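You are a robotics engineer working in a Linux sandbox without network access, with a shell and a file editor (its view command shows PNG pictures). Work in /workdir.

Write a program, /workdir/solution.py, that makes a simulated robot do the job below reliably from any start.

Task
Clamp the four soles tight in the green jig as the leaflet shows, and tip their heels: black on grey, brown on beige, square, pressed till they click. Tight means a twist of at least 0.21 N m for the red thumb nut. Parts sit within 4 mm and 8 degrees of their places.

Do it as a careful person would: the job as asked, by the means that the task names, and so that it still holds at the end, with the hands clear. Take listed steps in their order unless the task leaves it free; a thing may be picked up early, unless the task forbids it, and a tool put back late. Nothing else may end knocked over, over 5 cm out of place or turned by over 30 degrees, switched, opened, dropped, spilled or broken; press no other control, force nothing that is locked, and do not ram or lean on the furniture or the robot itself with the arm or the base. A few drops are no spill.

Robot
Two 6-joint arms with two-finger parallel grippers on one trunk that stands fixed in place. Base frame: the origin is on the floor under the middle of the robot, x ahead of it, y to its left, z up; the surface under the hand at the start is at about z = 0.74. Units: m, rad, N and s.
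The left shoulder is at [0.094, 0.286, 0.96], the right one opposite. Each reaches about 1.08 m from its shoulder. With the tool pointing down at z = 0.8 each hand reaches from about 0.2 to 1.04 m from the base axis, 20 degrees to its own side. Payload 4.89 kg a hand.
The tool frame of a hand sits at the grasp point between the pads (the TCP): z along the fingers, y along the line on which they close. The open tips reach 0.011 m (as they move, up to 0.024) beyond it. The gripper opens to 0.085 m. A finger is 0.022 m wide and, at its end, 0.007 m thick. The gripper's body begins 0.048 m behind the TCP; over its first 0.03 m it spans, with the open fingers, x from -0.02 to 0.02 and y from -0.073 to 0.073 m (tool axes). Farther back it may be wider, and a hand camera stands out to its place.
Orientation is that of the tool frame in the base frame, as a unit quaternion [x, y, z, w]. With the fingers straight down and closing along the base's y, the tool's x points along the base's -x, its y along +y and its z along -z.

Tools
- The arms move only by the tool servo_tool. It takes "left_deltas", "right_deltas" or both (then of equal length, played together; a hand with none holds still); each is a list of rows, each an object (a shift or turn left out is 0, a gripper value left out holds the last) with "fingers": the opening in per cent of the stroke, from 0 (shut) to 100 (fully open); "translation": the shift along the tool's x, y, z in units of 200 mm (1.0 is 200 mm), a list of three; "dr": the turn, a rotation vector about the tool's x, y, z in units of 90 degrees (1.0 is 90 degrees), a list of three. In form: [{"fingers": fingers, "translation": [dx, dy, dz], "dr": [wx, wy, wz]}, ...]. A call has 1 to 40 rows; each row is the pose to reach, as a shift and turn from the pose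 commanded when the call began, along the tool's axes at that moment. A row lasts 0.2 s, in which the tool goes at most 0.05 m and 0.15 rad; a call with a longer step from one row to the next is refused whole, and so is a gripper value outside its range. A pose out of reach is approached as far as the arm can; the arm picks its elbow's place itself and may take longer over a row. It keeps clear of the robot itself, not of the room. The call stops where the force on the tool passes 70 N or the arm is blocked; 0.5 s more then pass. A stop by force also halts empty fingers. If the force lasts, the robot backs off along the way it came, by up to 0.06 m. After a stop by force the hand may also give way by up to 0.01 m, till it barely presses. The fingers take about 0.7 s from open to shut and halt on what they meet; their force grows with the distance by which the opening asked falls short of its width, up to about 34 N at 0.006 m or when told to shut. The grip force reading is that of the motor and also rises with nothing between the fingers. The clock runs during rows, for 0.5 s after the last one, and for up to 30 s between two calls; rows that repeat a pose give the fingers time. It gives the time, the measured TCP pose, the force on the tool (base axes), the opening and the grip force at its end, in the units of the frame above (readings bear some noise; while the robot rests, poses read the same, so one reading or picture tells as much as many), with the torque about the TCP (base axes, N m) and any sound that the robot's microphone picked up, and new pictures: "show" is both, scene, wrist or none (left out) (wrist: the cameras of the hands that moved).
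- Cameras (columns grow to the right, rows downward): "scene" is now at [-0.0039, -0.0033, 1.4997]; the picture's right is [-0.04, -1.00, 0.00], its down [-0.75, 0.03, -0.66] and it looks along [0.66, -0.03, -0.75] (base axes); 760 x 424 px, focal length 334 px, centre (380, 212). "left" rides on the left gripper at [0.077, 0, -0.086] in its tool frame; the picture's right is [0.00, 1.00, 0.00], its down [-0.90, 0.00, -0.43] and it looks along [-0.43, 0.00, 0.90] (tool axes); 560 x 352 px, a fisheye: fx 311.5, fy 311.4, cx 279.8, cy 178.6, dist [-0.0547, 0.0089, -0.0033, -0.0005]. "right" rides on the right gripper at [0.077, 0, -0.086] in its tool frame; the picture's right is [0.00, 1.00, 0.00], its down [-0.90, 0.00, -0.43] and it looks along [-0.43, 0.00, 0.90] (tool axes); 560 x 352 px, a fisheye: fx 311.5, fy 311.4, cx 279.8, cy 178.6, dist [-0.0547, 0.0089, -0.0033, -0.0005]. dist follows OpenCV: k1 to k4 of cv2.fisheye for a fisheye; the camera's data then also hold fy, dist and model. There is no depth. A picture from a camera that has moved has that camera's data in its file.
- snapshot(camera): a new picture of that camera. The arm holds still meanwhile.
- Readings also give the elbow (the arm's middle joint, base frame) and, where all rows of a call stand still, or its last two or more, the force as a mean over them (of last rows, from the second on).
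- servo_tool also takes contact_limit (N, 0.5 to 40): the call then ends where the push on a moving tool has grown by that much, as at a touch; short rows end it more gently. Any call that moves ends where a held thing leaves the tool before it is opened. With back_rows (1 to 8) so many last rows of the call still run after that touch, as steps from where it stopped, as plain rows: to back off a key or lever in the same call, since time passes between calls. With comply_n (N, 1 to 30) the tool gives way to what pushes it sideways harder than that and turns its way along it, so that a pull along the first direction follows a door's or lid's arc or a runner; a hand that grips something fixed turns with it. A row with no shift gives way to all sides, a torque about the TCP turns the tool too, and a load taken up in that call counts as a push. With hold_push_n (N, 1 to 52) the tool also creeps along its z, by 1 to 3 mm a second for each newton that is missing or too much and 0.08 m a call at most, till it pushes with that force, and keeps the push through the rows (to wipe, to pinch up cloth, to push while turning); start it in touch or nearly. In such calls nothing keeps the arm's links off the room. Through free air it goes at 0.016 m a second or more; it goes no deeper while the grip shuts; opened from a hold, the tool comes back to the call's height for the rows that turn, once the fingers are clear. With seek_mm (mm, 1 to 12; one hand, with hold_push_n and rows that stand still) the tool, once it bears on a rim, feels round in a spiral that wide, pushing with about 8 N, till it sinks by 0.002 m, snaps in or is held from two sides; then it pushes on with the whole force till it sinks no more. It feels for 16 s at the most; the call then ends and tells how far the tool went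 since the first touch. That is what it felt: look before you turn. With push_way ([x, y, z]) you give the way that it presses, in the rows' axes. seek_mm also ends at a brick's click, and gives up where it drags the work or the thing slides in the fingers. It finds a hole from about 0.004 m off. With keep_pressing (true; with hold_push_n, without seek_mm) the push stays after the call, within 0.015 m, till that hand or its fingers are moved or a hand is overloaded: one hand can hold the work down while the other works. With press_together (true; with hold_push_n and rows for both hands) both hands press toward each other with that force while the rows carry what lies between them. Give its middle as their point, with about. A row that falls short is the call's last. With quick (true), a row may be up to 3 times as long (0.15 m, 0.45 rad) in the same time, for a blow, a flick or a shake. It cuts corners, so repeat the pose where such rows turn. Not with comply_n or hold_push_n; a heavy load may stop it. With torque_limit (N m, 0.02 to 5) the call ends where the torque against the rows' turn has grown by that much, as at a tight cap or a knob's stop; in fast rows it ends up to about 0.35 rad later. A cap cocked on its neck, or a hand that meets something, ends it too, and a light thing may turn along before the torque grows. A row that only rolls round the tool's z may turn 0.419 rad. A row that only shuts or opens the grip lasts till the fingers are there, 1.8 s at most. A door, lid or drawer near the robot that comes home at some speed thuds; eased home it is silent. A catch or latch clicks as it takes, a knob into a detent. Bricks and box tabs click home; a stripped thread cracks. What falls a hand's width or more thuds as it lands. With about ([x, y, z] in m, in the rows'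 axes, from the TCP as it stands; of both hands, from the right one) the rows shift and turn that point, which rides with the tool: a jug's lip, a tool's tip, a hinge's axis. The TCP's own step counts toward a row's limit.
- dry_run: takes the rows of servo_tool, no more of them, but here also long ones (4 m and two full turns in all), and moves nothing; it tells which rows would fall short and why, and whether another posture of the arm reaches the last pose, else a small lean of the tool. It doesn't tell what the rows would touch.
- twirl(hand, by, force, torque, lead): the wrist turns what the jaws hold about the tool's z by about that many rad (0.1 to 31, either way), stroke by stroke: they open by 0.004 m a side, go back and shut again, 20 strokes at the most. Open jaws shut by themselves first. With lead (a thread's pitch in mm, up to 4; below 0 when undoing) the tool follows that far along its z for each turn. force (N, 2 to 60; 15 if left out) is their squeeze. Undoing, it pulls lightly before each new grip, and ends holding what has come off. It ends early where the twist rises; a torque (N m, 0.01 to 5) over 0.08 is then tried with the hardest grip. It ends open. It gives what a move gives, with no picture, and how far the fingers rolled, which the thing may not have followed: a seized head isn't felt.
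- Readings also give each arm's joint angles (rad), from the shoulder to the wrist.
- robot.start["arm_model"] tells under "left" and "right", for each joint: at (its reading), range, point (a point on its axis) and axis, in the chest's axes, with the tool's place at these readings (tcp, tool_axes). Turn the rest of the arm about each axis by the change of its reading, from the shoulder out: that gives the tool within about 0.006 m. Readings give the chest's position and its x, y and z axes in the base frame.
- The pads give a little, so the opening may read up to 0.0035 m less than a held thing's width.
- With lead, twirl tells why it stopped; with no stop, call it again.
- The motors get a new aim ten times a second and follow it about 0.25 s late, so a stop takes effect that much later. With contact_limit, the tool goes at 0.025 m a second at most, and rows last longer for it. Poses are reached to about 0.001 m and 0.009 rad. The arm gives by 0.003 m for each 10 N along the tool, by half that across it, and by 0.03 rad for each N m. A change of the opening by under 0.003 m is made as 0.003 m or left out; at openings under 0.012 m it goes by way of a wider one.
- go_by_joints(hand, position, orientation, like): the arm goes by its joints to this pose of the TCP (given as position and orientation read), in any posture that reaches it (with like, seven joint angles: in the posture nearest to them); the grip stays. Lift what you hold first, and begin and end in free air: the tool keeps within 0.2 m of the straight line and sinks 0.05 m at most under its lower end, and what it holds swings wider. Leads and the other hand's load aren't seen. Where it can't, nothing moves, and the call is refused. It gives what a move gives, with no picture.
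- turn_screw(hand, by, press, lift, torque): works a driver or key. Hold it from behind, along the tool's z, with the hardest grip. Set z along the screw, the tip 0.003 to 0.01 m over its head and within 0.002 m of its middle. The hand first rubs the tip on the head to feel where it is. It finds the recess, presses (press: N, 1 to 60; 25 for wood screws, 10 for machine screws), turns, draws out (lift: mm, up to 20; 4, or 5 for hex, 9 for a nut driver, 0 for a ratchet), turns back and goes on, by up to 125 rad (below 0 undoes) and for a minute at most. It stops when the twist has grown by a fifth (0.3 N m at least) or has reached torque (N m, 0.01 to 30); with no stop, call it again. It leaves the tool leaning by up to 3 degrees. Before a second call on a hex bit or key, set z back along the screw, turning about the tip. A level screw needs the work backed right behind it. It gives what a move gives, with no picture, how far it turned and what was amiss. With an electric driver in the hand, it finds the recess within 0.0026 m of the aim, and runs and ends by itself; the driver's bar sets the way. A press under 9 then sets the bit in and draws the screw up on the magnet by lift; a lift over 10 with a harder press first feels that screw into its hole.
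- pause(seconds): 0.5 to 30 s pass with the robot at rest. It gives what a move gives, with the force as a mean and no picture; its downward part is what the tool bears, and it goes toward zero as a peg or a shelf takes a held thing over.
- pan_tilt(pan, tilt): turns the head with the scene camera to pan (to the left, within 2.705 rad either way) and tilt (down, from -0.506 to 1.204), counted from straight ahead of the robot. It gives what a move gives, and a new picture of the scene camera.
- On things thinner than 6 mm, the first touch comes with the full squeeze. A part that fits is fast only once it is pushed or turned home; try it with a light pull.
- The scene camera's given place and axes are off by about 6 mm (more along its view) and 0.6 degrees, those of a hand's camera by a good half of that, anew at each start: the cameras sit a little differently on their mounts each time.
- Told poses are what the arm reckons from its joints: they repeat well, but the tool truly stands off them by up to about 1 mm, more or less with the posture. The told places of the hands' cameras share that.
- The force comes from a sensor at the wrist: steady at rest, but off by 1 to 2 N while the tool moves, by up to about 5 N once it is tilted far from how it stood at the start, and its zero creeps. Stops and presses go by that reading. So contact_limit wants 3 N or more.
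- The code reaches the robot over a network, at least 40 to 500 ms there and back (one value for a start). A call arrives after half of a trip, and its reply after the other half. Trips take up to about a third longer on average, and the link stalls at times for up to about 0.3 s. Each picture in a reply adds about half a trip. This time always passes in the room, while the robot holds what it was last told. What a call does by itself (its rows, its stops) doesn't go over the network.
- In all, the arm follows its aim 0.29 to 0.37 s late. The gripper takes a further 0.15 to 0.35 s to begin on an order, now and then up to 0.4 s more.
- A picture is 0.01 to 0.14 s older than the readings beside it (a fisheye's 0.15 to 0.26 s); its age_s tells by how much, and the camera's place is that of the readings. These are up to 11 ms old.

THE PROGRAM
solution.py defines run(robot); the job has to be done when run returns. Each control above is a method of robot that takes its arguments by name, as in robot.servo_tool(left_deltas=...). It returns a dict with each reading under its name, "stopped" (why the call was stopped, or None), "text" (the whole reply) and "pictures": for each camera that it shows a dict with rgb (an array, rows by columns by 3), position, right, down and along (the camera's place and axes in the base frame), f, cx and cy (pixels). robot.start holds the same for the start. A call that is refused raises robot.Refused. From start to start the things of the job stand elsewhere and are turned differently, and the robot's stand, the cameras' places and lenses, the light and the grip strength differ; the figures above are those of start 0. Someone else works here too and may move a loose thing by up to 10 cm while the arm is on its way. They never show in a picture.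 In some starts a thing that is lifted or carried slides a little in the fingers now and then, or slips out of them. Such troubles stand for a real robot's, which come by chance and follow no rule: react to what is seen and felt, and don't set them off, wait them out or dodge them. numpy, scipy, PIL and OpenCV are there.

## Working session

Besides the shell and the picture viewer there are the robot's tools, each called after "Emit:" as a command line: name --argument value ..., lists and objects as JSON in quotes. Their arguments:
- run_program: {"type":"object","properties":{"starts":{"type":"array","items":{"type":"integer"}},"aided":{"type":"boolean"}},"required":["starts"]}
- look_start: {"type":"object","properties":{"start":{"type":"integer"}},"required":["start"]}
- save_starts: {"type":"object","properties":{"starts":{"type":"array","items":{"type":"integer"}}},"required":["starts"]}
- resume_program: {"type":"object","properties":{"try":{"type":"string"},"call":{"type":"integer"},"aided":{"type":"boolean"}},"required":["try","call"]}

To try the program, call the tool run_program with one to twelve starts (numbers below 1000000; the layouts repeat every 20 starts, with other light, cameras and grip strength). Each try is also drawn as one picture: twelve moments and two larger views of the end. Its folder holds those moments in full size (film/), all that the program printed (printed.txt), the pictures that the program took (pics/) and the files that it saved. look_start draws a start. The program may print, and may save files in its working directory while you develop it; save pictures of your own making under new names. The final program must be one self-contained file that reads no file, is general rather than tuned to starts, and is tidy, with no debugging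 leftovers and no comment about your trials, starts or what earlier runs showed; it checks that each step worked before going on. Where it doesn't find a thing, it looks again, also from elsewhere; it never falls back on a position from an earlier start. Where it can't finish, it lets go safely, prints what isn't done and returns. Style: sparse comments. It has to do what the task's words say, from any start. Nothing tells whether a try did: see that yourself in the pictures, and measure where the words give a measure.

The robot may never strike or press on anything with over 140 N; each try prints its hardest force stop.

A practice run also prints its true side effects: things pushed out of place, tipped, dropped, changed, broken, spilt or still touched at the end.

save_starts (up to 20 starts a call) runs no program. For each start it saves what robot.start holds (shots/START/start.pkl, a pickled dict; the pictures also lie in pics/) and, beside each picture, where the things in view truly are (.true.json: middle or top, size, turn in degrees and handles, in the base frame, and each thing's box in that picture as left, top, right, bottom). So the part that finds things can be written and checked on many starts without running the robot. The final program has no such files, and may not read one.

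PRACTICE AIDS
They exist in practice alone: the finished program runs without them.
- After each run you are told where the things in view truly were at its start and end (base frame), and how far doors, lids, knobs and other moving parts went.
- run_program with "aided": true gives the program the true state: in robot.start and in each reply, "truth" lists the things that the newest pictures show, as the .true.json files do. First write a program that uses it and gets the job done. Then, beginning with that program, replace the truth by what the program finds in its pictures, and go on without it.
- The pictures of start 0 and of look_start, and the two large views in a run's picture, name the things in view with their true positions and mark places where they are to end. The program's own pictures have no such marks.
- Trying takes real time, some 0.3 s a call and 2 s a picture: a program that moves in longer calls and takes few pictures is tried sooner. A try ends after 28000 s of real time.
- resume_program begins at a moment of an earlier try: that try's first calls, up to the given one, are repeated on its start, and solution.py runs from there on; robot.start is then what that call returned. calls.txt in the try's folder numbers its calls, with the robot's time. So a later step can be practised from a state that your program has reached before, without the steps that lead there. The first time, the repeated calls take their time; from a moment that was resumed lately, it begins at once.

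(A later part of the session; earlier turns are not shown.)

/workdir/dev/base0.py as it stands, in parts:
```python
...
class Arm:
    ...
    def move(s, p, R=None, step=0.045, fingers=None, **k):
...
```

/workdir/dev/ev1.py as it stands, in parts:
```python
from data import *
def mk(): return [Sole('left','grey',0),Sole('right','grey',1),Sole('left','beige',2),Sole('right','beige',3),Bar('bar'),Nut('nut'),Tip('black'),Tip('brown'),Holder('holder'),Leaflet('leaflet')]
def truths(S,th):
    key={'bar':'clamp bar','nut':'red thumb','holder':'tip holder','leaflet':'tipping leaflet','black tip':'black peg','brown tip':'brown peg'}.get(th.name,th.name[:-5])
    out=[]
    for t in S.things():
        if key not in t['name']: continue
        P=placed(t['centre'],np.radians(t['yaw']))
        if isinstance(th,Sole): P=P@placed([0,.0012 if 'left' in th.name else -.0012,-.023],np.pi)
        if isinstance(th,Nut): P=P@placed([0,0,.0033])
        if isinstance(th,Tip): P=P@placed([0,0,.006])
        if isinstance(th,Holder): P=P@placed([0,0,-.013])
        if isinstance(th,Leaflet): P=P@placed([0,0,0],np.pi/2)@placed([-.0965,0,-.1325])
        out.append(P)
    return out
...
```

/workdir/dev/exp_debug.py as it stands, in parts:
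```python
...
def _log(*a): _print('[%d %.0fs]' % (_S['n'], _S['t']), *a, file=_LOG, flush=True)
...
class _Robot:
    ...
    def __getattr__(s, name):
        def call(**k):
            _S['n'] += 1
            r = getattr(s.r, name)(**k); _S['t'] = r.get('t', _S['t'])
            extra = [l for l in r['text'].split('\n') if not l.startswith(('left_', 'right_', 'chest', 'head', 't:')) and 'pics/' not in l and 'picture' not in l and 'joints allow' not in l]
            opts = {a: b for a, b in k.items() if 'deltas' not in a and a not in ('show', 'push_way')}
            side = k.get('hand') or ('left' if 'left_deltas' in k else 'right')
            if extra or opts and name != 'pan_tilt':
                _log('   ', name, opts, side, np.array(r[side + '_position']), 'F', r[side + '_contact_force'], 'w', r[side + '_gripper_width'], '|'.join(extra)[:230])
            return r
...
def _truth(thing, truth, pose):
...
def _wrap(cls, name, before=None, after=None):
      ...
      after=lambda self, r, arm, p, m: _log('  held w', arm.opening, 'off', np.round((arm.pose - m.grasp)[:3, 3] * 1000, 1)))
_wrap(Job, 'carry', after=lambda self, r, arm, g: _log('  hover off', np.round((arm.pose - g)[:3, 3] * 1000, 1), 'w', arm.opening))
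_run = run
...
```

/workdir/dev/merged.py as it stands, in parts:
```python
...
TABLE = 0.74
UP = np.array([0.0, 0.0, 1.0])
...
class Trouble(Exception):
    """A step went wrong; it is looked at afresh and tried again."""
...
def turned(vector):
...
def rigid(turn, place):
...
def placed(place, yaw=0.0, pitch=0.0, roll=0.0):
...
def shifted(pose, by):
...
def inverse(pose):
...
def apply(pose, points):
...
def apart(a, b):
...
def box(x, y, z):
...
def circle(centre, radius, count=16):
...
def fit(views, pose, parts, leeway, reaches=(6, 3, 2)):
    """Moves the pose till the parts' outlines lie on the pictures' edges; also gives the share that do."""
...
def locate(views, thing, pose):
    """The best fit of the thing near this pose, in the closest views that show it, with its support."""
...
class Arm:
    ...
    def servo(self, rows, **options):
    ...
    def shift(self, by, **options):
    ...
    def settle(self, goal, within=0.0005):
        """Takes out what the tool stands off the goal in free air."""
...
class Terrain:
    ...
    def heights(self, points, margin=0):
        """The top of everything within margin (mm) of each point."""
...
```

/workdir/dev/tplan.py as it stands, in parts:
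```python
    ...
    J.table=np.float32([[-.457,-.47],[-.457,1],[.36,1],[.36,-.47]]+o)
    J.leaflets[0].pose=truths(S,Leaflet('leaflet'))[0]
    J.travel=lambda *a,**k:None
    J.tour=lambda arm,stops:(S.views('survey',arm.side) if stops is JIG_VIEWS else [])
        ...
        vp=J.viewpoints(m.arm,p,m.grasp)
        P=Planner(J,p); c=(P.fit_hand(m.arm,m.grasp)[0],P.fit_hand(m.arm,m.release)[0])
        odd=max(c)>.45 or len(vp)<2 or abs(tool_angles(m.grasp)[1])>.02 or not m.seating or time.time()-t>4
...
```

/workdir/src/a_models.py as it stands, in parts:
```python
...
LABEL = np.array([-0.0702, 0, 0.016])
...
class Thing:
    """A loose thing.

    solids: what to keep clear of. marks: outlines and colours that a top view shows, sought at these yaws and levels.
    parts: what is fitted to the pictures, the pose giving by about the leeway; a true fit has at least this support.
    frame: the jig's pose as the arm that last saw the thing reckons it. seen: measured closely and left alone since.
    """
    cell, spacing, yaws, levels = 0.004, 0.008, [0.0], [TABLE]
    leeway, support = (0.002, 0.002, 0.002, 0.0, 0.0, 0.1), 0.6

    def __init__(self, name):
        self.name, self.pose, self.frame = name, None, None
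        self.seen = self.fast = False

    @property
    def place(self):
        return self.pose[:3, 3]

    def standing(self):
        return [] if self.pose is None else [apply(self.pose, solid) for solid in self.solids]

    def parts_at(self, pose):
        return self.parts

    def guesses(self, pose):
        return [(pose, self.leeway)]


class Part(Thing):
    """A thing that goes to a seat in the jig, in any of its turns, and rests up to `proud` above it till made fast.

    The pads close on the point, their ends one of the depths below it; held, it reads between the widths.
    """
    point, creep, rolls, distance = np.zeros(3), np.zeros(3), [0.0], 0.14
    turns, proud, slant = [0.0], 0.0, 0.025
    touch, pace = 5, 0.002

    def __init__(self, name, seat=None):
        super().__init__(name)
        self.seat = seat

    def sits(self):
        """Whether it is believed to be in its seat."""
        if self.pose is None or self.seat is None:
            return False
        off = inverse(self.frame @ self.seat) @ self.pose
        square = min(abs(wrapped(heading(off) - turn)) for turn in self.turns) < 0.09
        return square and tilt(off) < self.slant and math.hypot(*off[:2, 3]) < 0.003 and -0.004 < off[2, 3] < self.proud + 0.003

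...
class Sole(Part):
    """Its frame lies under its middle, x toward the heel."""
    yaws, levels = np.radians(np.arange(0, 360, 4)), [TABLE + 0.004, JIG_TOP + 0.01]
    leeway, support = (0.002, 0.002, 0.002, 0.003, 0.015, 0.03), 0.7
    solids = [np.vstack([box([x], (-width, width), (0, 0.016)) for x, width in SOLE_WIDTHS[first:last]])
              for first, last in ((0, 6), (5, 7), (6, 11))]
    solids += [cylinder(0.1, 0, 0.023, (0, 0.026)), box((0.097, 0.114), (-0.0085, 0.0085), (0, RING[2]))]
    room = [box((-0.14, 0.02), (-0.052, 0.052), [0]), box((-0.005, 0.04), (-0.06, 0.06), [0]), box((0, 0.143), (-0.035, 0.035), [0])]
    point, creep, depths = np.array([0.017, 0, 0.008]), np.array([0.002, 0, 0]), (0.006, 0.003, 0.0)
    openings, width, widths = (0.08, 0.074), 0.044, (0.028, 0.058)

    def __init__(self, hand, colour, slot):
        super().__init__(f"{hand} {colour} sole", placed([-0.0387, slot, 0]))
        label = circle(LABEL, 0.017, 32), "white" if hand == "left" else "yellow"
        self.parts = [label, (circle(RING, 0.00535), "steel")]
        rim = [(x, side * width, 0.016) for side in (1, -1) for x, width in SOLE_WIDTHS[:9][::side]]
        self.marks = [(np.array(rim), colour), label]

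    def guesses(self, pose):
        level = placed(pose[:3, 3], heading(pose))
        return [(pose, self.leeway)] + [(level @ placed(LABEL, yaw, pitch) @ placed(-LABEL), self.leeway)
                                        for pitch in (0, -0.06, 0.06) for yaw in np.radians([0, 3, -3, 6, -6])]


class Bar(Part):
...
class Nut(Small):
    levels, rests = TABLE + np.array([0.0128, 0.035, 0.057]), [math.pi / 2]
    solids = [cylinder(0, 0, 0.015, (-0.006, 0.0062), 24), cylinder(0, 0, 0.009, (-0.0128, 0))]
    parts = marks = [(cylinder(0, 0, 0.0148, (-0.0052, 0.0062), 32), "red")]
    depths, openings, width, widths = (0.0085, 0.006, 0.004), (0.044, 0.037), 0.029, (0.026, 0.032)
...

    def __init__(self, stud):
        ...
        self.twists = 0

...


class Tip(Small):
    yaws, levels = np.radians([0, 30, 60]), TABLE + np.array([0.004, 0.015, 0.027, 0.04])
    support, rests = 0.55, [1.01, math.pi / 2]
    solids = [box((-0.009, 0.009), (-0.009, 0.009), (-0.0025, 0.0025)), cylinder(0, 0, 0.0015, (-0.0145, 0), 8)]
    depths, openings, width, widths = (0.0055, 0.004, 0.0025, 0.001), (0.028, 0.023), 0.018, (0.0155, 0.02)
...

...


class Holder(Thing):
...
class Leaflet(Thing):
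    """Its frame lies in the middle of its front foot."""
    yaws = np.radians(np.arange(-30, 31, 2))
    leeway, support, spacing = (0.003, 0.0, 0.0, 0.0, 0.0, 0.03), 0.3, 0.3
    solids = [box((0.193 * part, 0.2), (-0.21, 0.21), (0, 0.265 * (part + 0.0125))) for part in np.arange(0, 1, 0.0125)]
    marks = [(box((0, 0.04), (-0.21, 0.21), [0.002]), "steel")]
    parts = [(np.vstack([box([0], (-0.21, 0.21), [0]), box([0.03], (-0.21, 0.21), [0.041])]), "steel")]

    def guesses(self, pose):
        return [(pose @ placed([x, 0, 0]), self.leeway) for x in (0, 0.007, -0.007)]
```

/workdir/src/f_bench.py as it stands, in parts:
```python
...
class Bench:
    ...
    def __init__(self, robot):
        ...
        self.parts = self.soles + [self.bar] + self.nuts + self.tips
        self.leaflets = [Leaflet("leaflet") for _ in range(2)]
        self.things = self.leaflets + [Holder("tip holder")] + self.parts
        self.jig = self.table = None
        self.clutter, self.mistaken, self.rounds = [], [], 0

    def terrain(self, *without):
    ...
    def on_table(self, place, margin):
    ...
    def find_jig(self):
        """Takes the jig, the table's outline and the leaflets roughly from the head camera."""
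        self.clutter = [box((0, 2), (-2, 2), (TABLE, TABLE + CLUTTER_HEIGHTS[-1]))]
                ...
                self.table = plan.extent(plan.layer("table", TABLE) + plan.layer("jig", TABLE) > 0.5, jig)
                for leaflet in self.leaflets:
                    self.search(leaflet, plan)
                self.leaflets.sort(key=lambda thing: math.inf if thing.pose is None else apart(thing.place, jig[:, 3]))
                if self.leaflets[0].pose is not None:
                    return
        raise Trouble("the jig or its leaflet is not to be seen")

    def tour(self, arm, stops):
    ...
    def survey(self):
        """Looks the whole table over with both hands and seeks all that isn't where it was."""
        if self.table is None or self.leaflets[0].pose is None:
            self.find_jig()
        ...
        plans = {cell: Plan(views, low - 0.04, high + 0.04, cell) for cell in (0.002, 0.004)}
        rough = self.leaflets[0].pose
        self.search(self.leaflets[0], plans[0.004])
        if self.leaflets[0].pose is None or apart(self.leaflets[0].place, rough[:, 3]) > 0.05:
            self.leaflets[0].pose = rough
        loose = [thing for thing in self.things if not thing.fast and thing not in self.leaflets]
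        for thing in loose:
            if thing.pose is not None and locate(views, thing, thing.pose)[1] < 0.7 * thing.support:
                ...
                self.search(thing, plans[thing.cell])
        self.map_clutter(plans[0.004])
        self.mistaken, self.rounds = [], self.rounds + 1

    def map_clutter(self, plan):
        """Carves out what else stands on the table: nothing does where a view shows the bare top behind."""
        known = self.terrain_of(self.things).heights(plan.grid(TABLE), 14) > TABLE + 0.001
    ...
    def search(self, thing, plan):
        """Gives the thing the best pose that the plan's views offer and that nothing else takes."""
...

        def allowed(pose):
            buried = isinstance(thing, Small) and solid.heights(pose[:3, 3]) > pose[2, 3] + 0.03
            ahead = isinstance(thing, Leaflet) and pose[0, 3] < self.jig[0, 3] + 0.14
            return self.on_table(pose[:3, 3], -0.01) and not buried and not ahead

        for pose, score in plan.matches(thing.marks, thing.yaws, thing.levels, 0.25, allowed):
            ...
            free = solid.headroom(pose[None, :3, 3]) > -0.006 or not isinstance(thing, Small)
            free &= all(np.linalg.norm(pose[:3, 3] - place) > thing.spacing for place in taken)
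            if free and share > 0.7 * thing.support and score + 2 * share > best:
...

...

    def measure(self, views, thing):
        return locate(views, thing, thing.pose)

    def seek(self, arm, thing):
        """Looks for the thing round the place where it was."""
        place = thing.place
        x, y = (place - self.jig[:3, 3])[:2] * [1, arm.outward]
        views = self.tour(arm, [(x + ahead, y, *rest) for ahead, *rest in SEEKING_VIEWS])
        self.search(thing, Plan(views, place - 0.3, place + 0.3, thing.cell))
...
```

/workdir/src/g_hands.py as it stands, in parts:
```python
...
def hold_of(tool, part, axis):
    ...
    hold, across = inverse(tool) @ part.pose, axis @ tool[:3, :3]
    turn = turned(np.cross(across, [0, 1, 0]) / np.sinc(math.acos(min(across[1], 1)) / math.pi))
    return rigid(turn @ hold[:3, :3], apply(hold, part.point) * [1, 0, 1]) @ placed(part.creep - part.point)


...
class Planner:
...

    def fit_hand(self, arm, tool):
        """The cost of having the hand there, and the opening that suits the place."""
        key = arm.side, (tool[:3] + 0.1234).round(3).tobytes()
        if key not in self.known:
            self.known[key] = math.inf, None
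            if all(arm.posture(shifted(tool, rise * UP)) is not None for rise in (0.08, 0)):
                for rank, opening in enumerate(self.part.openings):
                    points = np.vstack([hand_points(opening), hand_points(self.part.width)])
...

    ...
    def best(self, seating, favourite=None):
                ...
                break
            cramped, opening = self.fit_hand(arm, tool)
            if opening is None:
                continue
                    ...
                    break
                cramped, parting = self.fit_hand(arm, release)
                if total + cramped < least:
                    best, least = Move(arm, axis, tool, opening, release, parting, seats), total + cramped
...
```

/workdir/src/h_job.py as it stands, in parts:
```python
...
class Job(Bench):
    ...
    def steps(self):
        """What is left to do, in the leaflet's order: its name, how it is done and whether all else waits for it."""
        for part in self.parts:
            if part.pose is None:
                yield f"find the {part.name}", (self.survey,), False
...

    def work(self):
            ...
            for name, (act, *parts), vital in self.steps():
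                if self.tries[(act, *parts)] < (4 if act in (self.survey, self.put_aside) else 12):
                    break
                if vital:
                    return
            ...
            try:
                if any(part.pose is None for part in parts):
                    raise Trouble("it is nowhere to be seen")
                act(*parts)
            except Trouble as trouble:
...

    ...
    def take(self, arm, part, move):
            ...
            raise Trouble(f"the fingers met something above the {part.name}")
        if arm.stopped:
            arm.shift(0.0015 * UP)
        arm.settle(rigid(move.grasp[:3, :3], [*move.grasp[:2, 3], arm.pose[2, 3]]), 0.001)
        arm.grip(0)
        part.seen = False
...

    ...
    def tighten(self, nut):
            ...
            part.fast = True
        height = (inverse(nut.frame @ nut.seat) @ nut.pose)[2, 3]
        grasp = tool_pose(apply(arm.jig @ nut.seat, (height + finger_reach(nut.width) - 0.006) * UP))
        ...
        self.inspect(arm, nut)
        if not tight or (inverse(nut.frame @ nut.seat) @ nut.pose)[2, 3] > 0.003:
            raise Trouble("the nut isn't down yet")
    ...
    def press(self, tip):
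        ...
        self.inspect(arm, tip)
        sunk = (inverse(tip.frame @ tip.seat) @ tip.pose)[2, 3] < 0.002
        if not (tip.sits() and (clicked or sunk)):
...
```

```bash
cd /workdir && python3 - <<'EOF'
def sub(f,a,b,cnt=1):
    s=open(f).read(); assert a in s,(f,a); open(f,'w').write(s.replace(a,b,cnt))
f='src/f_bench.py'
sub(f,'''        self.leaflets = [Leaflet("leaflet") for _ in range(2)]
        self.things = self.leaflets + [Holder("tip holder")] + self.parts
''','''        self.leaflet, self.other_leaflet = Leaflet("leaflet", (0, 0.25)), Leaflet("other leaflet", (0.55, 2))
        self.things = [self.leaflet, self.other_leaflet, Holder("tip holder")] + self.parts
''')
sub(f,'''"""Takes the jig, the table's outline and the leaflets roughly from the head camera."""''','''"""Takes the jig and the table's outline roughly from the head camera; what stands behind the jig counts as tall."""''')
sub(f,'''                for leaflet in self.leaflets:
                    self.search(leaflet, plan)
                self.leaflets.sort(key=lambda thing: math.inf if thing.pose is None else apart(thing.place, jig[:, 3]))
                if self.leaflets[0].pose is not None:
                    return
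        raise Trouble("the jig or its leaflet is not to be seen")
''','''                self.clutter += [apply(jig, solid * [1, 5, 1] + [0.14, 0, 0]) for solid in Leaflet.solids]
                self.search(self.other_leaflet, plan)
                return
        raise Trouble("the jig is not to be seen")
''')
sub(f,'if self.table is None or self.leaflets[0].pose is None:','if self.jig is None:')
sub(f,'''        rough = self.leaflets[0].pose
        self.search(self.leaflets[0], plans[0.004])
        if self.leaflets[0].pose is None or apart(self.leaflets[0].place, rough[:, 3]) > 0.05:
            self.leaflets[0].pose = rough
        loose = [thing for thing in self.things if not thing.fast and thing not in self.leaflets]
''','''        loose = [thing for thing in self.things if not thing.fast and thing is not self.other_leaflet]
''')
sub(f,'''        self.map_clutter(plans[0.004])
        self.mistaken, self.rounds = [], self.rounds + 1
''','''        self.mistaken, self.rounds = [], self.rounds + 1
        if self.leaflet.pose is not None:
            self.map_clutter(plans[0.004])
''')
sub(f,'''            ahead = isinstance(thing, Leaflet) and pose[0, 3] < self.jig[0, 3] + 0.14
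            return self.on_table(pose[:3, 3], -0.01) and not buried and not ahead
''','''            return self.on_table(pose[:3, 3], -0.01) and not buried and thing.belongs(inverse(self.jig) @ pose)
''')
sub(f,'> thing.spacing for place in taken','> 0.008 for place in taken')
f='src/a_models.py'
sub(f,'cell, spacing, yaws, levels = 0.004, 0.008, [0.0], [TABLE]','cell, yaws, levels = 0.004, [0.0], [TABLE]')
sub(f,'leeway, support, spacing = (0.003, 0.0, 0.0, 0.0, 0.0, 0.03), 0.3, 0.3\n','leeway, support = (0.003, 0.0, 0.0, 0.0, 0.0, 0.03), 0.3\n')
sub(f,'''    def parts_at(self, pose):
        return self.parts
''','''    def belongs(self, in_jig):
        return True

    def parts_at(self, pose):
        return self.parts
''')
sub(f,'''    """Its frame lies in the middle of its front foot."""''','''    """It stands behind the jig, so far to the side; its frame lies in the middle of its front foot."""''')
sub(f,'''[0.041])]), "steel")]
''','''[0.041])]), "steel")]

    def __init__(self, name, aside):
        super().__init__(name)
        self.aside = aside

    def belongs(self, in_jig):
        return in_jig[0, 3] > 0.148 and self.aside[0] <= abs(in_jig[1, 3]) < self.aside[1]
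''')
sub('src/h_job.py','for part in self.parts:\n            if part.pose is None:','for part in [self.leaflet] + self.parts:\n            if part.pose is None:')
sub('dev/tplan.py',"    J.leaflets[0].pose=truths(S,Leaflet('leaflet'))[0]\n","")
sub('dev/ev1.py',"Bar('bar'),Nut('nut')","Bar(),Nut(0)")
sub('dev/ev1.py',"Leaflet('leaflet')]","Leaflet('leaflet',(0,.25))]")
sub('dev/ev1.py',"{'bar':'clamp bar','nut':'red thumb','holder':'tip holder',","{'clamp bar':'clamp bar','red nut':'red thumb','holder':'tip holder','tip holder':'tip holder',")
f='dev/exp_debug.py'
sub(f,"""_wrap(Job, 'carry', after=lambda self, r, arm, g: _log('  hover off', np.round((arm.pose - g)[:3, 3] * 1000, 1), 'w', arm.opening))""",
"""def _hover(self, r, arm, g):
    t = ''
    if 'truth' in self.robot.start:
        arm.servo([{}], show='both'); t = _truth(arm.load, arm.reply['truth'], arm.pose @ arm.hold)
    _log('  hover off', np.round((arm.pose - g)[:3, 3] * 1000, 1), 'w', arm.opening, t)
_wrap(Job, 'carry', after=_hover)""")
sub(f,"'|'.join(extra)[:230])","'|'.join(e.split('; the commanded')[0].replace('the force on the tool changed by as much as was asked', 'touch') for e in extra)[:230])")
sub(f,"if extra or opts and name != 'pan_tilt':","if extra or opts and name != 'pan_tilt' and list(opts) != ['contact_limit']:")
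EOF
cat > dev/exp_pts.py <<'EOF'
_init = Job.__init__
def _i(self, robot):
    _init(self, robot)
    for s, x in zip(self.soles, (.026, .033, .04, .02)):
        s.point = np.array([x, 0, .008]); s.creep = np.zeros(3); s.width = .044 if x < .022 else .036; s.openings = (.08, .074) if x < .022 else (.07, .06)
Job.__init__ = _i
EOF
dev/build.sh exp_debug.py exp_pts.py; grep -v "SURVEY\|contact_limit" /tmp/p205.txt | cut -c1-210 | head -48
```

```text
[22 89s] PUT_ASIDE black tip [ 0.605  -0.0046  0.7657] cpu 46
[24 128s]   saw black tip q0.70 [ 0.6047 -0.0044  0.7661] yaw -15 tilt 0.0 moved 0.6  TRUE err [-0.3 -0.4  0.1] yaw -0.6 tilt 0
[24 128s]   take right [ 0.6047 -0.0044  0.785 ] [-0.25  0.   -0.  ] 0.028 -> [ 0.3572 -0.      0.7734] [0. 0. 0.] 0.028 False
[30 138s]   held w 0.018 off [-0.3  0.2 -0.8]
[35 146s]   hover off [ 0.7  0.1 12.7] w 0.018
[38 152s] PUT_ASIDE brown tip [0.7036 0.0121 0.7675] cpu 48
[41 167s]   saw brown tip q0.89 [0.7036 0.0119 0.7673] yaw 52 tilt 0.0 moved 0.3  TRUE err [-0.4 -0.1  1.3] yaw 0.2 tilt 0
[41 167s]   take left [0.7042 0.0127 0.7876] [ 0.91 -0.15 -0.  ] 0.028 -> [0.3582 0.1    0.7748] [ 0.   -0.15  0.  ] 0.028 False
[48 178s]   held w 0.018 off [-0.3  0.5  0.1]
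[53 189s]   hover off [-0.3  0.4 12.2] w 0.018
[56 195s] PUT_ASIDE brown tip [0.7719 0.008  0.7555] cpu 50
[59 209s]   saw brown tip q0.75 [0.7719 0.008  0.7554] yaw 33 tilt 0.0 moved 0.1  TRUE err [-0.1  0.   1.4] yaw -0.0 tilt 0
[59 209s]   take right [0.7717 0.0078 0.7802] [0.58 0.15 0.  ] 0.028 -> [ 0.3569 -0.1     0.7793] [0.   0.15 0.  ] 0.028 False
[63 218s]     servo_tool {} right [0.7718 0.0074 0.7811] F [-0.3, 0.2, 0.3] w 0.0 |stopped in row 1 (right hand): the held thing left the tool; the commanded pose is now the measured one
Trying to move the brown tip aside: the brown tip wasn't caught.
[65 220s] PUT_ASIDE brown tip [0.7719 0.008  0.7554] cpu 53
[68 229s]   saw brown tip q0.00 [0.7722 0.0076 0.7557] yaw 33 tilt 0.0 moved 0.6  TRUE err [-11.8  12.6   0.7] yaw 13.1 tilt 90
[68 229s] SEEK brown tip [0.7719 0.008  0.7554]
[71 241s]   found [1.0216 0.1315 0.7564]
[71 241s] PUT left grey sole [0.6187 0.3614 0.7397] cpu 57
[74 256s]   saw left grey sole q0.99 [0.6188 0.3616 0.7401] yaw 1 tilt 0.1 moved 0.5  TRUE err [ 0.7 -0.2  0.1] yaw -0.5 tilt 0
[74 256s]   take left [0.6357 0.3621 0.7672] [ 0.03 -0.   -0.  ] 0.08 -> [0.6336 0.2423 0.7791] [ 0. -0.  0.] 0.08 True
[78 265s]   held w 0.0415 off [-1.1  0.2  2.4]
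[82 271s]   hover off [ 0.3 -0.4 26.1] w 0.0381
[84 292s]     servo_tool {'hold_push_n': 10, 'seek_mm': 3} left [0.6361 0.2436 0.7875] F [-2.5, 4.3, 7.8] w 0.0377 |the left tool went since the first touch: [0.0032, 0.0012, -0.0003]
[86 301s]     servo_tool {'hold_push_n': 10, 'seek_mm': 5} left [0.6417 0.2419 0.7819] F [-0.2, 0.4, 1.6] w 0.0371 |the left tool went since the first touch: [0.0056, -0.0005, -0.0056]|stopped in row 5 (left ha
[92 312s]   saw left grey sole q0.99 [0.6182 0.2427 0.752 ] yaw -0 tilt 0.2 moved 9.5 seat [-0.4  0.4  0. ] -0.0 TRUE err [ 0.2 -0.1  0. ] yaw -0.0 tilt 0
[92 312s] PUT right grey sole [ 0.5951 -0.1658  0.7397] cpu 59
[95 324s]   saw right grey sole q0.99 [ 0.5952 -0.1657  0.7396] yaw -5 tilt 0.3 moved 0.1  TRUE err [ 0.1  0.1 -0.4] yaw 0.1 tilt 0
[95 324s]   take right [ 0.6121 -0.1672  0.7668] [-0.09  0.    0.  ] 0.08 -> [0.6335 0.1474 0.7791] [ 0.   -0.01  0.  ] 0.08 True
[101 334s]     servo_tool {} right [ 0.6118 -0.1668  0.7676] F [-1.1, -0.3, 1.4] w 0.0473 |stopped in row 1 (right hand): the held thing left the tool; the commanded pose is now the measured one
[102 336s]   held w 0.0415 off [-0.5  0.6  1.7]
[105 344s]   hover off [ 0.  -0.5 26.3] w 0.0415
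[107 356s]     servo_tool {'hold_push_n': 10, 'seek_mm': 3} right [0.6365 0.1472 0.7802] F [-1.2, -0.1, 2.8] w 0.0411 |the right tool went since the first touch: [0.0027, 0.0001, -0.0041]|stopped in row 5 (righ
[113 367s]   saw right grey sole q0.98 [0.6194 0.1481 0.7516] yaw 0 tilt 0.5 moved 2.4 seat [ 1.   0.7 -0.4] -0.0 TRUE err [ 0.4 -0.1 -0.4] yaw 0.0 tilt 0
[113 367s] PUT left beige sole [0.5485 0.4924 0.7397] cpu 60
[116 380s]   saw left beige sole q0.98 [0.5488 0.4924 0.74  ] yaw 1 tilt 0.1 moved 0.4  TRUE err [ 0.7 -0.4  0. ] yaw -0.4 tilt 0
[116 380s]   take left [0.5658 0.4926 0.7671] [0.01 0.   0.  ] 0.08 -> [0.6336 0.0523 0.7791] [ 0. -0. -0.] 0.08 True
[120 389s]   held w 0.0422 off [-1.1 -0.1  2.8]
[124 400s]   hover off [-0.1 -0.  25.8] w 0.0381
[126 421s]     servo_tool {'hold_push_n': 10, 'seek_mm': 3} left [0.6326 0.0496 0.7874] F [1.7, 1.0, 6.7] w 0.0371 |the left tool went since the first touch: [0.0006, -0.0027, -0.0003]
[128 439s]     servo_tool {'hold_push_n': 10, 'seek_mm': 5} left [0.6288 0.0547 0.7868] F [-5.6, -1.9, 8.3] w 0.0364 |the left tool went since the first touch: [-0.0028, 0.005, -0.0006]
[134 450s]   saw left beige sole q0.98 [0.6032 0.0524 0.7573] yaw 2 tilt 2.3 moved 12.5 seat [-15.4   0.1   5.3] 2.3 TRUE err [-0.9 -0.4  0.3] yaw 0.3 tilt 2
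[134 450s] PUT left beige sole [0.6032 0.0524 0.7573] cpu 62
[137 465s]   saw left beige sole q0.98 [0.6031 0.0523 0.7569] yaw 2 tilt 2.1 moved 0.4 seat [-15.4  -0.    4.9] 2.3 TRUE err [-0.9 -0.5 -0.1] yaw 0.3 tilt 2
[137 465s]   take right [0.6204 0.053  0.7803] [0.04 0.   0.  ] 0.08 -> [0.6329 0.0524 0.7761] [0.   0.04 0.  ] 0.08 True
[140 473s]   held w 0.0422 off [-1.5  0.2  2. ]
[145 479s]   hover off [-0.4 -0.5 26.5] w 0.0422
```

Emit:
run_program --starts '[200,203]' --aided true

```text
start 200: the program ran to its end; ended at 869 s after 225 calls; force stops 0; side effects: none; picture: runs/022_start200/film.png
truly, at the start (base frame, m): left grey sandal sole middle [0.618, 0.263, 0.763], turned -178.0 degrees; right grey sandal sole middle [0.618, -0.263, 0.763], turned 179.0 degrees; left beige sandal sole middle [0.618, 0.369, 0.763], turned 179.0 degrees; right beige sandal sole middle [0.561, -0.402, 0.763], turned 180.0 degrees; clamp bar middle [0.792, 0.123, 0.747], turned 90.0 degrees; red thumb nut middle [0.814, 0.35, 0.749], turned -23.0 degrees; red thumb nut middle [0.628, 0.453, 0.749], turned 167.0 degrees; black peg tip middle [0.806, -0.231, 0.748], turned 64.0 degrees; black peg tip middle [0.862, -0.427, 0.748], turned -114.0 degrees; brown peg tip middle [0.904, -0.268, 0.748], turned -102.0 degrees; brown peg tip middle [0.571, -0.046, 0.76], turned 11.0 degrees; guide pillar middle [0.765, 0.525, 0.792], turned -90.0 degrees; water coupling middle [0.645, 0.525, 0.772], turned 90.0 degrees; copper sprue bush middle [0.7, 0.525, 0.762], turned -90.0 degrees; drilled holder middle [0.705, 0.525, 0.753], turned -90.0 degrees; cavity block middle [0.65, 0.602, 0.766], turned 90.0 degrees
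truly, at the end (base frame, m): left grey sandal sole middle [0.619, 0.143, 0.775], turned -180.0 degrees; right grey sandal sole middle [0.618, 0.047, 0.775], turned -180.0 degrees; left beige sandal sole middle [0.619, -0.046, 0.775], turned -179.0 degrees; right beige sandal sole middle [0.619, -0.143, 0.775], turned 180.0 degrees; clamp bar middle [0.658, -0.001, 0.773], turned 90.0 degrees; red thumb nut middle [0.814, 0.35, 0.749], turned -23.0 degrees; red thumb nut middle [0.628, 0.453, 0.749], turned 167.0 degrees; black peg tip middle [0.862, -0.427, 0.748], turned -114.0 degrees; brown peg tip middle [0.356, 0.0, 0.749], turned 0.0 degrees; cavity block middle [0.55, 0.602, 0.766], turned -90.0 degrees; brass thumb nut middle [0.53, 0.69, 0.749], turned 90.0 degrees; seat core middle [0.55, 0.525, 0.748], turned -90.0 degrees; core pin middle [0.53, 0.765, 0.758], turned -90.0 degrees; water coupling middle [0.645, 0.525, 0.772], turned 90.0 degrees; cavity block middle [0.65, 0.602, 0.766], turned 90.0 degrees; copper sprue bush middle [0.7, 0.525, 0.762], turned -90.0 degrees
Trying to put the clamp bar in its place: the clamp bar is not to be made out.
Trying to put the clamp bar in its place: the clamp bar is not to be made out.
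Trying to put the clamp bar in its place: it is nowhere to be seen.
Trying to put the clamp bar in its place: it is nowhere to be seen.
Trying to put the clamp bar in its place: it is nowhere to be seen.
Trying to put the clamp bar in its place: it is nowhere to be seen.
Trying to put the clamp bar in its place: it is nowhere to be seen.
Trying to put the clamp bar in its place: it is nowhere to be seen.
Trying to put the clamp bar in its place: it is nowhere to be seen.
Trying to put the clamp bar in its place: it is nowhere to be seen.
Trying to put the clamp bar in its place: it is nowhere to be seen.
Trying to put the clamp bar in its place: it is nowhere to be seen.
Not done: find the clamp bar; put the clamp bar in its place; put the red nut in its place; tighten a red nut; set a black tip on the left grey sole; set a black tip on the right grey sole; set a brown tip on the left beige sole; set a brown tip on the right beige sole.

start 203: the program ran to its end; ended at 852 s after 240 calls; force stops 0; side effects: none; picture: runs/022_start203/film.png
truly, at the start (base frame, m): left grey sandal sole middle [0.631, 0.213, 0.763], turned -180.0 degrees; right grey sandal sole middle [0.641, -0.312, 0.763], turned 180.0 degrees; left beige sandal sole middle [0.639, 0.343, 0.763], turned 172.0 degrees; right beige sandal sole middle [0.569, -0.444, 0.763], turned 175.0 degrees; clamp bar middle [0.791, -0.04, 0.747], turned -89.0 degrees; red thumb nut middle [0.952, 0.238, 0.749], turned 81.0 degrees; red thumb nut middle [0.829, 0.229, 0.749], turned 104.0 degrees; black peg tip middle [0.602, -0.157, 0.76], turned 102.0 degrees; black peg tip middle [0.869, -0.347, 0.748], turned 81.0 degrees; brown peg tip middle [0.772, -0.398, 0.748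], turned 6.0 degrees; brown peg tip middle [0.887, -0.459, 0.748], turned 27.0 degrees; tip holder middle [0.805, -0.365, 0.753], turned -90.0 degrees; water coupling middle [0.645, 0.475, 0.772], turned 90.0 degrees; seat core middle [0.55, 0.475, 0.748], turned -90.0 degrees
truly, at the end (base frame, m): left grey sandal sole middle [0.618, 0.093, 0.775], turned 180.0 degrees; right grey sandal sole middle [0.618, -0.003, 0.775], turned -180.0 degrees; left beige sandal sole middle [0.617, -0.096, 0.775], turned -180.0 degrees; right beige sandal sole middle [0.619, -0.193, 0.775], turned 180.0 degrees; clamp bar middle [0.658, -0.05, 0.773], turned -90.0 degrees; red thumb nut middle [0.952, 0.238, 0.749], turned 81.0 degrees; red thumb nut middle [0.829, 0.229, 0.749], turned 104.0 degrees; black peg tip middle [0.357, 0.001, 0.749], turned 90.0 degrees; black peg tip middle [0.869, -0.347, 0.748], turned 81.0 degrees; brown peg tip middle [0.772, -0.398, 0.748], turned 6.0 degrees; brown peg tip middle [0.887, -0.459, 0.748], turned 27.0 degrees; cavity block middle [0.55, 0.552, 0.766], turned -90.0 degrees; brass thumb nut middle [0.53, 0.64, 0.749], turned 90.0 degrees; core pin middle [0.53, 0.715, 0.758], turned -90.0 degrees; seat core middle [0.55, 0.475, 0.748], turned -90.0 degrees; cavity block middle [0.65, 0.552, 0.766], turned 90.0 degrees
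Trying to put the left grey sole in its place: the left grey sole wasn't caught.
Trying to put the left grey sole in its place: the fingers met something above the left grey sole.
Trying to put the left grey sole in its place: the fingers met something above the left grey sole.
Trying to put the left grey sole in its place: the fingers met something above the left grey sole.
Trying to put the left beige sole in its place: the left beige sole slipped out.
Trying to put the clamp bar in its place: the clamp bar is gone.
Trying to put the clamp bar in its place: it is nowhere to be seen.
Trying to put the clamp bar in its place: it is nowhere to be seen.
Trying to put the clamp bar in its place: it is nowhere to be seen.
Trying to put the clamp bar in its place: it is nowhere to be seen.
Trying to put the clamp bar in its place: it is nowhere to be seen.
Trying to put the clamp bar in its place: it is nowhere to be seen.
Trying to put the clamp bar in its place: it is nowhere to be seen.
Trying to put the clamp bar in its place: it is nowhere to be seen.
Trying to put the clamp bar in its place: it is nowhere to be seen.
Trying to put the clamp bar in its place: it is nowhere to be seen.
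Trying to put the clamp bar in its place: it is nowhere to be seen.
Not done: find the clamp bar; put the clamp bar in its place; put the red nut in its place; tighten a red nut; set a black tip on the left grey sole; set a black tip on the right grey sole; set a brown tip on the left beige sole; set a brown tip on the right beige sole.
```

```bash
cd /workdir && cat > dev/lg.sh <<'EOF'
#!/bin/bash
# usage: lg.sh run_dir [grep pattern]
grep -v "SURVEY\|nowhere to be seen" /workdir/runs/$1/log.txt | sed -e 's/servo_tool //; s/stopped in row [0-9]* ([a-z]* hand): //; s/the [a-z]* tool went since the first touch/went/; s/it sank and bears again, or is held from two sides/sank/; s/hold_push_n/push/; s/contact_limit/cl/' -e 's/  */ /g; s/\[ /[/g; s/ \]/]/g' | grep -- "${2:-.}" | cut -c1-${3:-190}
EOF
chmod +x dev/lg.sh; dev/lg.sh 022_start200 | grep -v "saw.*sole q0.9.*moved 0" | tail -n +7; echo; dev/lg.sh 022_start203 "held\|hover\|take\|!!\|bar\|push" | tail -n +4
```

```text
[33 148s] PUT left grey sole [0.6179 0.2615 0.7401] cpu 36
[36 161s] take left [0.6439 0.2624 0.7681] [0.03 0. -0.] 0.07 -> [0.6438 0.1427 0.7801] [0. 0. 0.] 0.06 True
[40 170s] held w 0.0389 off [0. -0.3 2.]
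[46 180s] hover off [0.5 -0.4 26.1] w 0.0385 TRUE err [-0.4 1.4 0.9] yaw 0.1 tilt 1
[47 184s] {'cl': 5} left [0.6439 0.1423 0.7825] F [-0.2, -0.7, 1.1] w 0.0385 touch
[52 194s] PUT right grey sole [0.6181 -0.2618 0.7401] cpu 38
[55 208s] take right [0.6514 -0.2622 0.7681] [-0.02 -0. 0.] 0.07 -> [0.6512 0.0475 0.7801] [0. 0. -0.] 0.06 True
[61 220s] held w 0.0348 off [0.2 0.5 1.9]
[67 233s] hover off [-0.3 0.7 25.9] w 0.0348 TRUE err [0.9 -2.1 -0.1] yaw -0.1 tilt 0
[68 237s] {'cl': 5} right [0.6513 0.0481 0.7822] F [-0.8, -0.5, 0.1] w 0.0348 touch
[73 247s] PUT left beige sole [0.6178 0.3675 0.7405] cpu 40
[76 261s] take left [0.6578 0.3665 0.7682] [-0.03 -0. 0.] 0.07 -> [0.6579 -0.0473 0.7801] [0. 0. 0.] 0.06 True
[81 272s] held w 0.034 off [-0.1 0.4 0.8]
[87 285s] hover off [0.7 -0.1 26.] w 0.0337 TRUE err [3.6 2.4 4.] yaw -1.8 tilt 5
[88 288s] {'cl': 5} left [0.6591 -0.0469 0.7951] F [0.8, -0.5, -1.2] w 0.0337 touch
[89 307s] {'push': 10, 'seek_mm': 3} left [0.6631 -0.0455 0.7813] F [0.1, -3.9, 4.6] w 0.034 went: [0.0031, 0.001, -0.0008]
[90 309s] {'cl': 5} left [0.6629 -0.0447 0.7812] F [0.5, -1.3, 0.7] w 0.0337 touch
[95 319s] saw left beige sole q0.98 [0.6187 -0.0474 0.752] yaw 0 tilt 0.4 moved 4.2 seat [0.7 -0.1 0.] 0.4 TRUE err [-0.3 -0.2 0.] yaw -0.5 tilt 0
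[95 319s] PUT right beige sole [0.5607 -0.4011 0.7398] cpu 42
[98 332s] take right [0.5806 -0.4011 0.7674] [-0. -0. -0.] 0.08 -> [0.6384 -0.1426 0.7791] [0. 0. 0.] 0.08 True
[104 344s] held w 0.0422 off [-0.6 0.4 2.4]
[110 354s] hover off [0.2 -0. 26.1] w 0.0414 TRUE err [-0.3 -1.9 0.1] yaw -0.2 tilt 1
[111 359s] {'cl': 5} right [0.6383 -0.1423 0.7817] F [0.7, -0.6, -1.1] w 0.0414 touch
[116 369s] PUT clamp bar [0.7913 0.123 0.7462] cpu 44
[119 383s] saw clamp bar q0.99 [0.791 0.123 0.7466] yaw 90 tilt 0.1 moved 0.5 TRUE err [-1. -0. -0.4] yaw -0.4 tilt 0
[119 383s] take left [0.7936 0.123 0.7686] [1.56 -0. 0.12] 0.036 -> [0.6567 0.0002 0.7951] [1.57 0. -0.] 0.036 True
[125 394s] held w 0.0248 off [0.4 -0.7 0.2]
[131 404s] hover off [0.3 0.1 35.6] w 0.0248 TRUE err [-0.1 0.2 -0.4] yaw 0.3 tilt 7
[132 410s] {'cl': 5} left [0.6572 -0.0005 0.7954] F [0.8, -0.3, -3.7] w 0.0241 touch
[137 431s] saw clamp bar q0.61 [0.6567 -0.0004 0.7721] yaw 90 tilt 0.4 moved 1.1 seat [-0.6 -0. -0.9] 0.1 TRUE err [-1.3 0.6 -0.9] yaw 0.1 tilt 0
[137 431s] SEEK clamp bar [0.6571 0.0002 0.773]
[140 444s] found [0.657 -0.0006 0.7725]
[142 457s] saw clamp bar q0.59 [0.6567 -0.0006 0.7725] yaw 90 tilt 0.2 moved 0.3 seat [-0.9 -0. -0.5] 0.1 TRUE err [-1.3 0.4 -0.5] yaw 0.1 tilt 0
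[142 457s] SEEK clamp bar [0.657 -0.0006 0.7725]
[145 474s] found [0.6571 -0.0006 0.772]
[147 488s] saw clamp bar q0.52 [0.6568 -0.0007 0.7723] yaw 90 tilt 0.1 moved 0.5 seat [-0.9 -0.1 -0.7] 0.1 TRUE err [-1.2 0.3 -0.7] yaw 0.1 tilt 0
[147 488s] SEEK clamp bar [0.6571 -0.0006 0.772]
[150 502s] found [0.6568 -0.0006 0.7732]
[150 502s] !! Trying to put the clamp bar in its place: the clamp bar is not to be made out.
[189 675s] PUT clamp bar [0.6574 -0.0004 0.7716] cpu 79
[191 696s] saw clamp bar q0.61 [0.6572 -0.0007 0.7728] yaw 90 tilt 0.2 moved 1.3 seat [-0.7 -0.2 -0.2] 0.1 TRUE err [-0.8 0.3 -0.2] yaw 0.2 tilt 0
[191 696s] SEEK clamp bar [0.6574 -0.0004 0.7716]
[194 714s] found [0.6577 -0.0005 0.7719]
[196 726s] saw clamp bar q0.54 [0.6575 -0.0005 0.7727] yaw 90 tilt 0.3 moved 0.8 seat [-0.5 -0.5 -0.3] 0.1 TRUE err [-0.5 0.5 -0.3] yaw 0.1 tilt 0
[196 726s] SEEK clamp bar [0.6577 -0.0005 0.7719]
[199 739s] found [0.6577 -0.0006 0.7719]
[201 754s] saw clamp bar q0.46 [0.6573 -0.001 0.7724] yaw 90 tilt 0.2 moved 0.8 seat [-1. -0.2 -0.6] 0.1 TRUE err [-0.7 -0. -0.6] yaw 0.2 tilt 0
[201 754s] SEEK clamp bar [0.6577 -0.0006 0.7719]
[204 771s] found [0.6576 -0.0007 0.7724]
[204 771s] !! Trying to put the clamp bar in its place: the clamp bar is not to be made out.
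[225 869s] !! Not done: find the clamp bar; put the clamp bar in its place; put the red nut in its place; tighten a red nut; set a black tip on the left grey sole; set a black tip on the rig
[225 869s] END cpu 97

[36 164s] take left [0.6576 0.2122 0.768] [0.01 -0. 0.] 0.07 -> [0.6441 0.0927 0.7801] [0. -0. -0.] 0.06 True
[44 179s] !! Trying to put the left grey sole in its place: the left grey sole wasn't caught.
[52 208s] take left [0.6007 0.2709 0.7709] [-0.05 0. 0.] 0.07 -> [0.6442 0.0927 0.7831] [0. -0.01 0.] 0.06 True
[57 219s] !! Trying to put the left grey sole in its place: the fingers met something above the left grey sole.
[60 228s] take left [0.6006 0.2712 0.7714] [-0.06 0. 0.] 0.07 -> [0.644 0.0927 0.7831] [0. 0. 0.] 0.06 True
[62 234s] !! Trying to put the left grey sole in its place: the fingers met something above the left grey sole.
[65 243s] take left [0.6007 0.2711 0.771] [-0.06 0. 0.] 0.07 -> [0.644 0.0927 0.7831] [0. 0. 0.] 0.06 True
[68 250s] !! Trying to put the left grey sole in its place: the fingers met something above the left grey sole.
[71 259s] take left [0.6005 0.271 0.7709] [-0.05 -0. 0.] 0.07 -> [0.6441 0.0927 0.7831] [0. -0. 0.] 0.06 True
[75 269s] held w 0.0364 off [0.2 -0.3 2.2]
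[80 278s] hover off [0.3 -0.5 26.3] w 0.036 TRUE err [1.4 1.5 0.3] yaw 0.9 tilt 0
[89 305s] take right [0.6733 -0.3105 0.7652] [-0.01 -0. 0.] 0.07 -> [0.6503 -0.0025 0.7771] [0. 0.01 0.] 0.06 True
[93 316s] held w 0.034 off [0.1 -0. 1.5]
[99 329s] hover off [0. 0.2 26.1] w 0.034 TRUE err [-0.5 -1.9 -0.] yaw 0.3 tilt 1
[108 358s] take left [0.6792 0.3379 0.7683] [-0.15 0. 0.] 0.07 -> [0.6584 -0.0973 0.7801] [0. -0. 0.] 0.06 True
[112 367s] {} left [0.6792 0.3376 0.7687] F [0.1, 0.0, 0.6] w 0.0411 the held thing left the tool
[113 369s] held w 0.0337 off [-0.1 -0.2 1.1]
[115 373s] {} left [0.5251 0.3378 0.8122] F [0.3, -0.1, 0.1] w 0.0207 the held thing left the tool
[120 388s] !! Trying to put the left beige sole in its place: the left beige sole slipped out.
[124 405s] take left [0.5385 0.3345 0.7681] [-0.11 0. -0.] 0.07 -> [0.6583 -0.0973 0.7801] [0. 0. 0.] 0.06 True
[127 414s] held w 0.0337 off [0.1 0.7 1.1]
[133 427s] hover off [0.5 -0.3 25.5] w 0.0337 TRUE err [2.6 1.6 1.8] yaw -1.8 tilt 2
[142 456s] take right [0.5882 -0.4442 0.7673] [-0.09 0. -0.] 0.08 -> [0.638 -0.1925 0.7791] [0. 0. 0.] 0.08 True
[145 465s] held w 0.0411 off [-0.8 -0.1 2.]
[148 471s] hover off [-0.3 0.2 25.7] w 0.0411 TRUE err [-1.2 -2.6 0.6] yaw 0.0 tilt 0
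[154 486s] PUT clamp bar [0.7902 -0.0393 0.747] cpu 53
[156 494s] saw clamp bar q0.98 [0.7904 -0.0396 0.7466] yaw 91 tilt 0.1 moved 0.6 TRUE err [-0.6 0.4 -0.4] yaw 0.3 tilt 0
[156 494s] take right [0.7931 -0.0396 0.7686] [-1.55 -0. -0.12] 0.036 -> [0.6563 -0.0499 0.7951] [-1.57 0. 0.] 0.036 True
[160 503s] held w 0.0248 off [0.6 0.5 -0.1]
[166 513s] hover off [0.2 -0.7 36.4] w 0.0248 TRUE err [-1.5 -0.6 -0.6] yaw 0.2 tilt 7
[168 520s] {'push': 10, 'seek_mm': 3} right [0.6573 -0.0501 0.7938] F [0.0, 0.0, -1.8] w 0.0241 went: [0.0002, 0.0, -0.0152]|sank
[176 548s] saw clamp bar q0.56 [0.6576 -0.0509 0.7724] yaw 90 tilt 0.4 moved 0.8 seat [-0.9 -1.4 -0.6] -0.1 TRUE err [-0.4 -0.9 -0.6] yaw 0.1 tilt 0
[176 548s] SEEK clamp bar [0.6574 -0.0505 0.7717]
[179 565s] !! Trying to put the clamp bar in its place: the clamp bar is gone.
[240 852s] !! Not done: find the clamp bar; put the clamp bar in its place; put the red nut in its place; tighten a red nut; set a black tip on the left grey sole; set a black tip on the rig
```

```bash
cd /workdir && python3 - <<'EOF'
def sub(f,a,b,cnt=1):
    s=open(f).read(); assert a in s,(f,a); open(f,'w').write(s.replace(a,b,cnt))
f='src/a_models.py'
sub(f,"    point, creep, rolls, distance = np.zeros(3), np.zeros(3), [0.0], 0.14\n","    point, rolls, distance, partings = np.zeros(3), [0.0], 0.14, None\n")
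sub(f,'''    def sits(self):
        """Whether it is believed to be in its seat."""
        if self.pose is None or self.seat is None:
            return False
        off = inverse(self.frame @ self.seat) @ self.pose
''','''    def off_seat(self, pose=None):
        return inverse(self.frame @ self.seat) @ (self.pose if pose is None else pose)

    def over_seat(self, pose):
        return self.frame is not None and self.seat is not None and math.hypot(*self.off_seat(pose)[:2, 3]) < 0.006

    def sits(self):
        """Whether it is believed to be in its seat."""
        if self.pose is None or not self.over_seat(self.pose):
            return False
        off = self.off_seat()
''')
sub(f,'''    point, creep, depths = np.array([0.017, 0, 0.008]), np.array([0.002, 0, 0]), (0.006, 0.003, 0.0)
    openings, width, widths = (0.08, 0.074), 0.044, (0.028, 0.058)
''','''    depths, openings, partings, width, widths = (0.0045, 0.002, -0.001), (0.078, 0.068), (0.06,), 0.036, (0.028, 0.056)
''')
sub(f,'''        label = circle(LABEL''','''        self.point = np.array([0.029, 0.0016 if hand == "left" else -0.0016, 0.008])
        label = circle(LABEL''')
sub(f,"box((-0.005, 0.04), (-0.06, 0.06), [0])","box((0.005, 0.053), (-0.06, 0.06), [0])")
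sub(f,'''    def guesses(self, pose):
        return [(pose @ placed([x, 0, 0]), self.leeway) for x in (0, 0.005, -0.005, 0.01, -0.01, 0.015, -0.015)]
''','''    def parts_at(self, pose):
        return self.marks if self.over_seat(pose) else self.parts

    def guesses(self, pose):
        if self.over_seat(pose):
            return [(pose, (0.0, *self.leeway[1:]))]
        return [(pose @ placed([x, 0, 0]), self.leeway) for x in (0, 0.005, -0.005, 0.01, -0.01, 0.015, -0.015)]
''')
sub(f,"    levels, rests = TABLE + np.array([0.0128, 0.035, 0.057]), [math.pi / 2]\n","    levels, stem, rests = TABLE + np.array([0.0128, 0.035, 0.057]), 0.0126, [math.pi / 2]\n")
sub(f,"    support, rests = 0.55, [1.01, math.pi / 2]\n","    support, stem, rests = 0.55, 0.0141, [1.01, math.pi / 2]\n")
f='src/g_hands.py'
sub(f,'''    turn = turned(np.cross(across, [0, 1, 0]) / np.sinc(math.acos(min(across[1], 1)) / math.pi))
    return rigid(turn @ hold[:3, :3], apply(hold, part.point) * [1, 0, 1]) @ placed(part.creep - part.point)
''','''    turn = turned(math.atan2(across[0], across[1]) * UP)
    return rigid(turn @ hold[:3, :3], apply(hold, part.point) * [1, 0, 1]) @ placed(-part.point)
''')
sub(f,'''    def fit_hand(self, arm, tool):
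        """The cost of having the hand there, and the opening that suits the place."""
        key = arm.side, (tool[:3] + 0.1234).round(3).tobytes()
''','''    def fit_hand(self, arm, tool, openings):
        """The cost of having the hand there, and the opening that suits the place."""
        key = arm.side, openings, (tool[:3] + 0.1234).round(3).tobytes()
''')
sub(f,"enumerate(self.part.openings)","enumerate(openings)")
sub(f,"self.fit_hand(arm, tool)\n","self.fit_hand(arm, tool, part.openings)\n")
sub(f,"self.fit_hand(arm, release)\n","self.fit_hand(arm, release, part.partings or part.openings)\n")
sub('dev/tplan.py',"P.fit_hand(m.arm,m.grasp)[0],P.fit_hand(m.arm,m.release)[0]","P.fit_hand(m.arm,m.grasp,p.openings)[0],P.fit_hand(m.arm,m.release,p.partings or p.openings)[0]")
f='src/h_job.py'
sub(f,'''        if arm.stopped:
            arm.shift(0.0015 * UP)
        arm.settle(rigid(move.grasp[:3, :3], [*move.grasp[:2, 3], arm.pose[2, 3]]), 0.001)
''','''        arm.settle(shifted(move.grasp, (short + 0.001) * UP) if arm.stopped else move.grasp, 0.0008)
''')
sub(f,"height = (inverse(nut.frame @ nut.seat) @ nut.pose)[2, 3]","height = nut.off_seat()[2, 3]")
sub(f,"(inverse(nut.frame @ nut.seat) @ nut.pose)[2, 3] > 0.003","nut.off_seat()[2, 3] > 0.003")
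sub(f,"sunk = (inverse(tip.frame @ tip.seat) @ tip.pose)[2, 3] < 0.002","sunk = tip.off_seat()[2, 3] < 0.002")
sub(f,'''                if self.tries[(act, *parts)] < (4 if act in (self.survey, self.put_aside) else 12):
                    break
''','''                known = all(part.pose is not None for part in parts)
                if known and self.tries[(act, *parts)] < (5 if act in (self.survey, self.put_aside) else 12):
                    break
''')
sub(f,'''                if any(part.pose is None for part in parts):
                    raise Trouble("it is nowhere to be seen")
''','')
f='src/f_bench.py'
sub(f,'''    def measure(self, views, thing):
        return locate(views, thing, thing.pose)
''','''    def measure(self, views, thing):
        pose, share = locate(views, thing, thing.pose)
        if isinstance(thing, Small) and not thing.over_seat(pose):
            standing = self.terrain(thing).heights(pose[:3, 3]) + thing.stem
            if abs(pose[2, 3] - standing) < 0.003:
                pose, share = fit(views, shifted(pose, (standing - pose[2, 3]) * UP), thing.parts, (0.002, 0.002, 0, 0, 0, 0.1), (3, 2))
        return pose, share
''')
EOF
dev/build.sh exp_debug.py
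```

```text
(no output)
```

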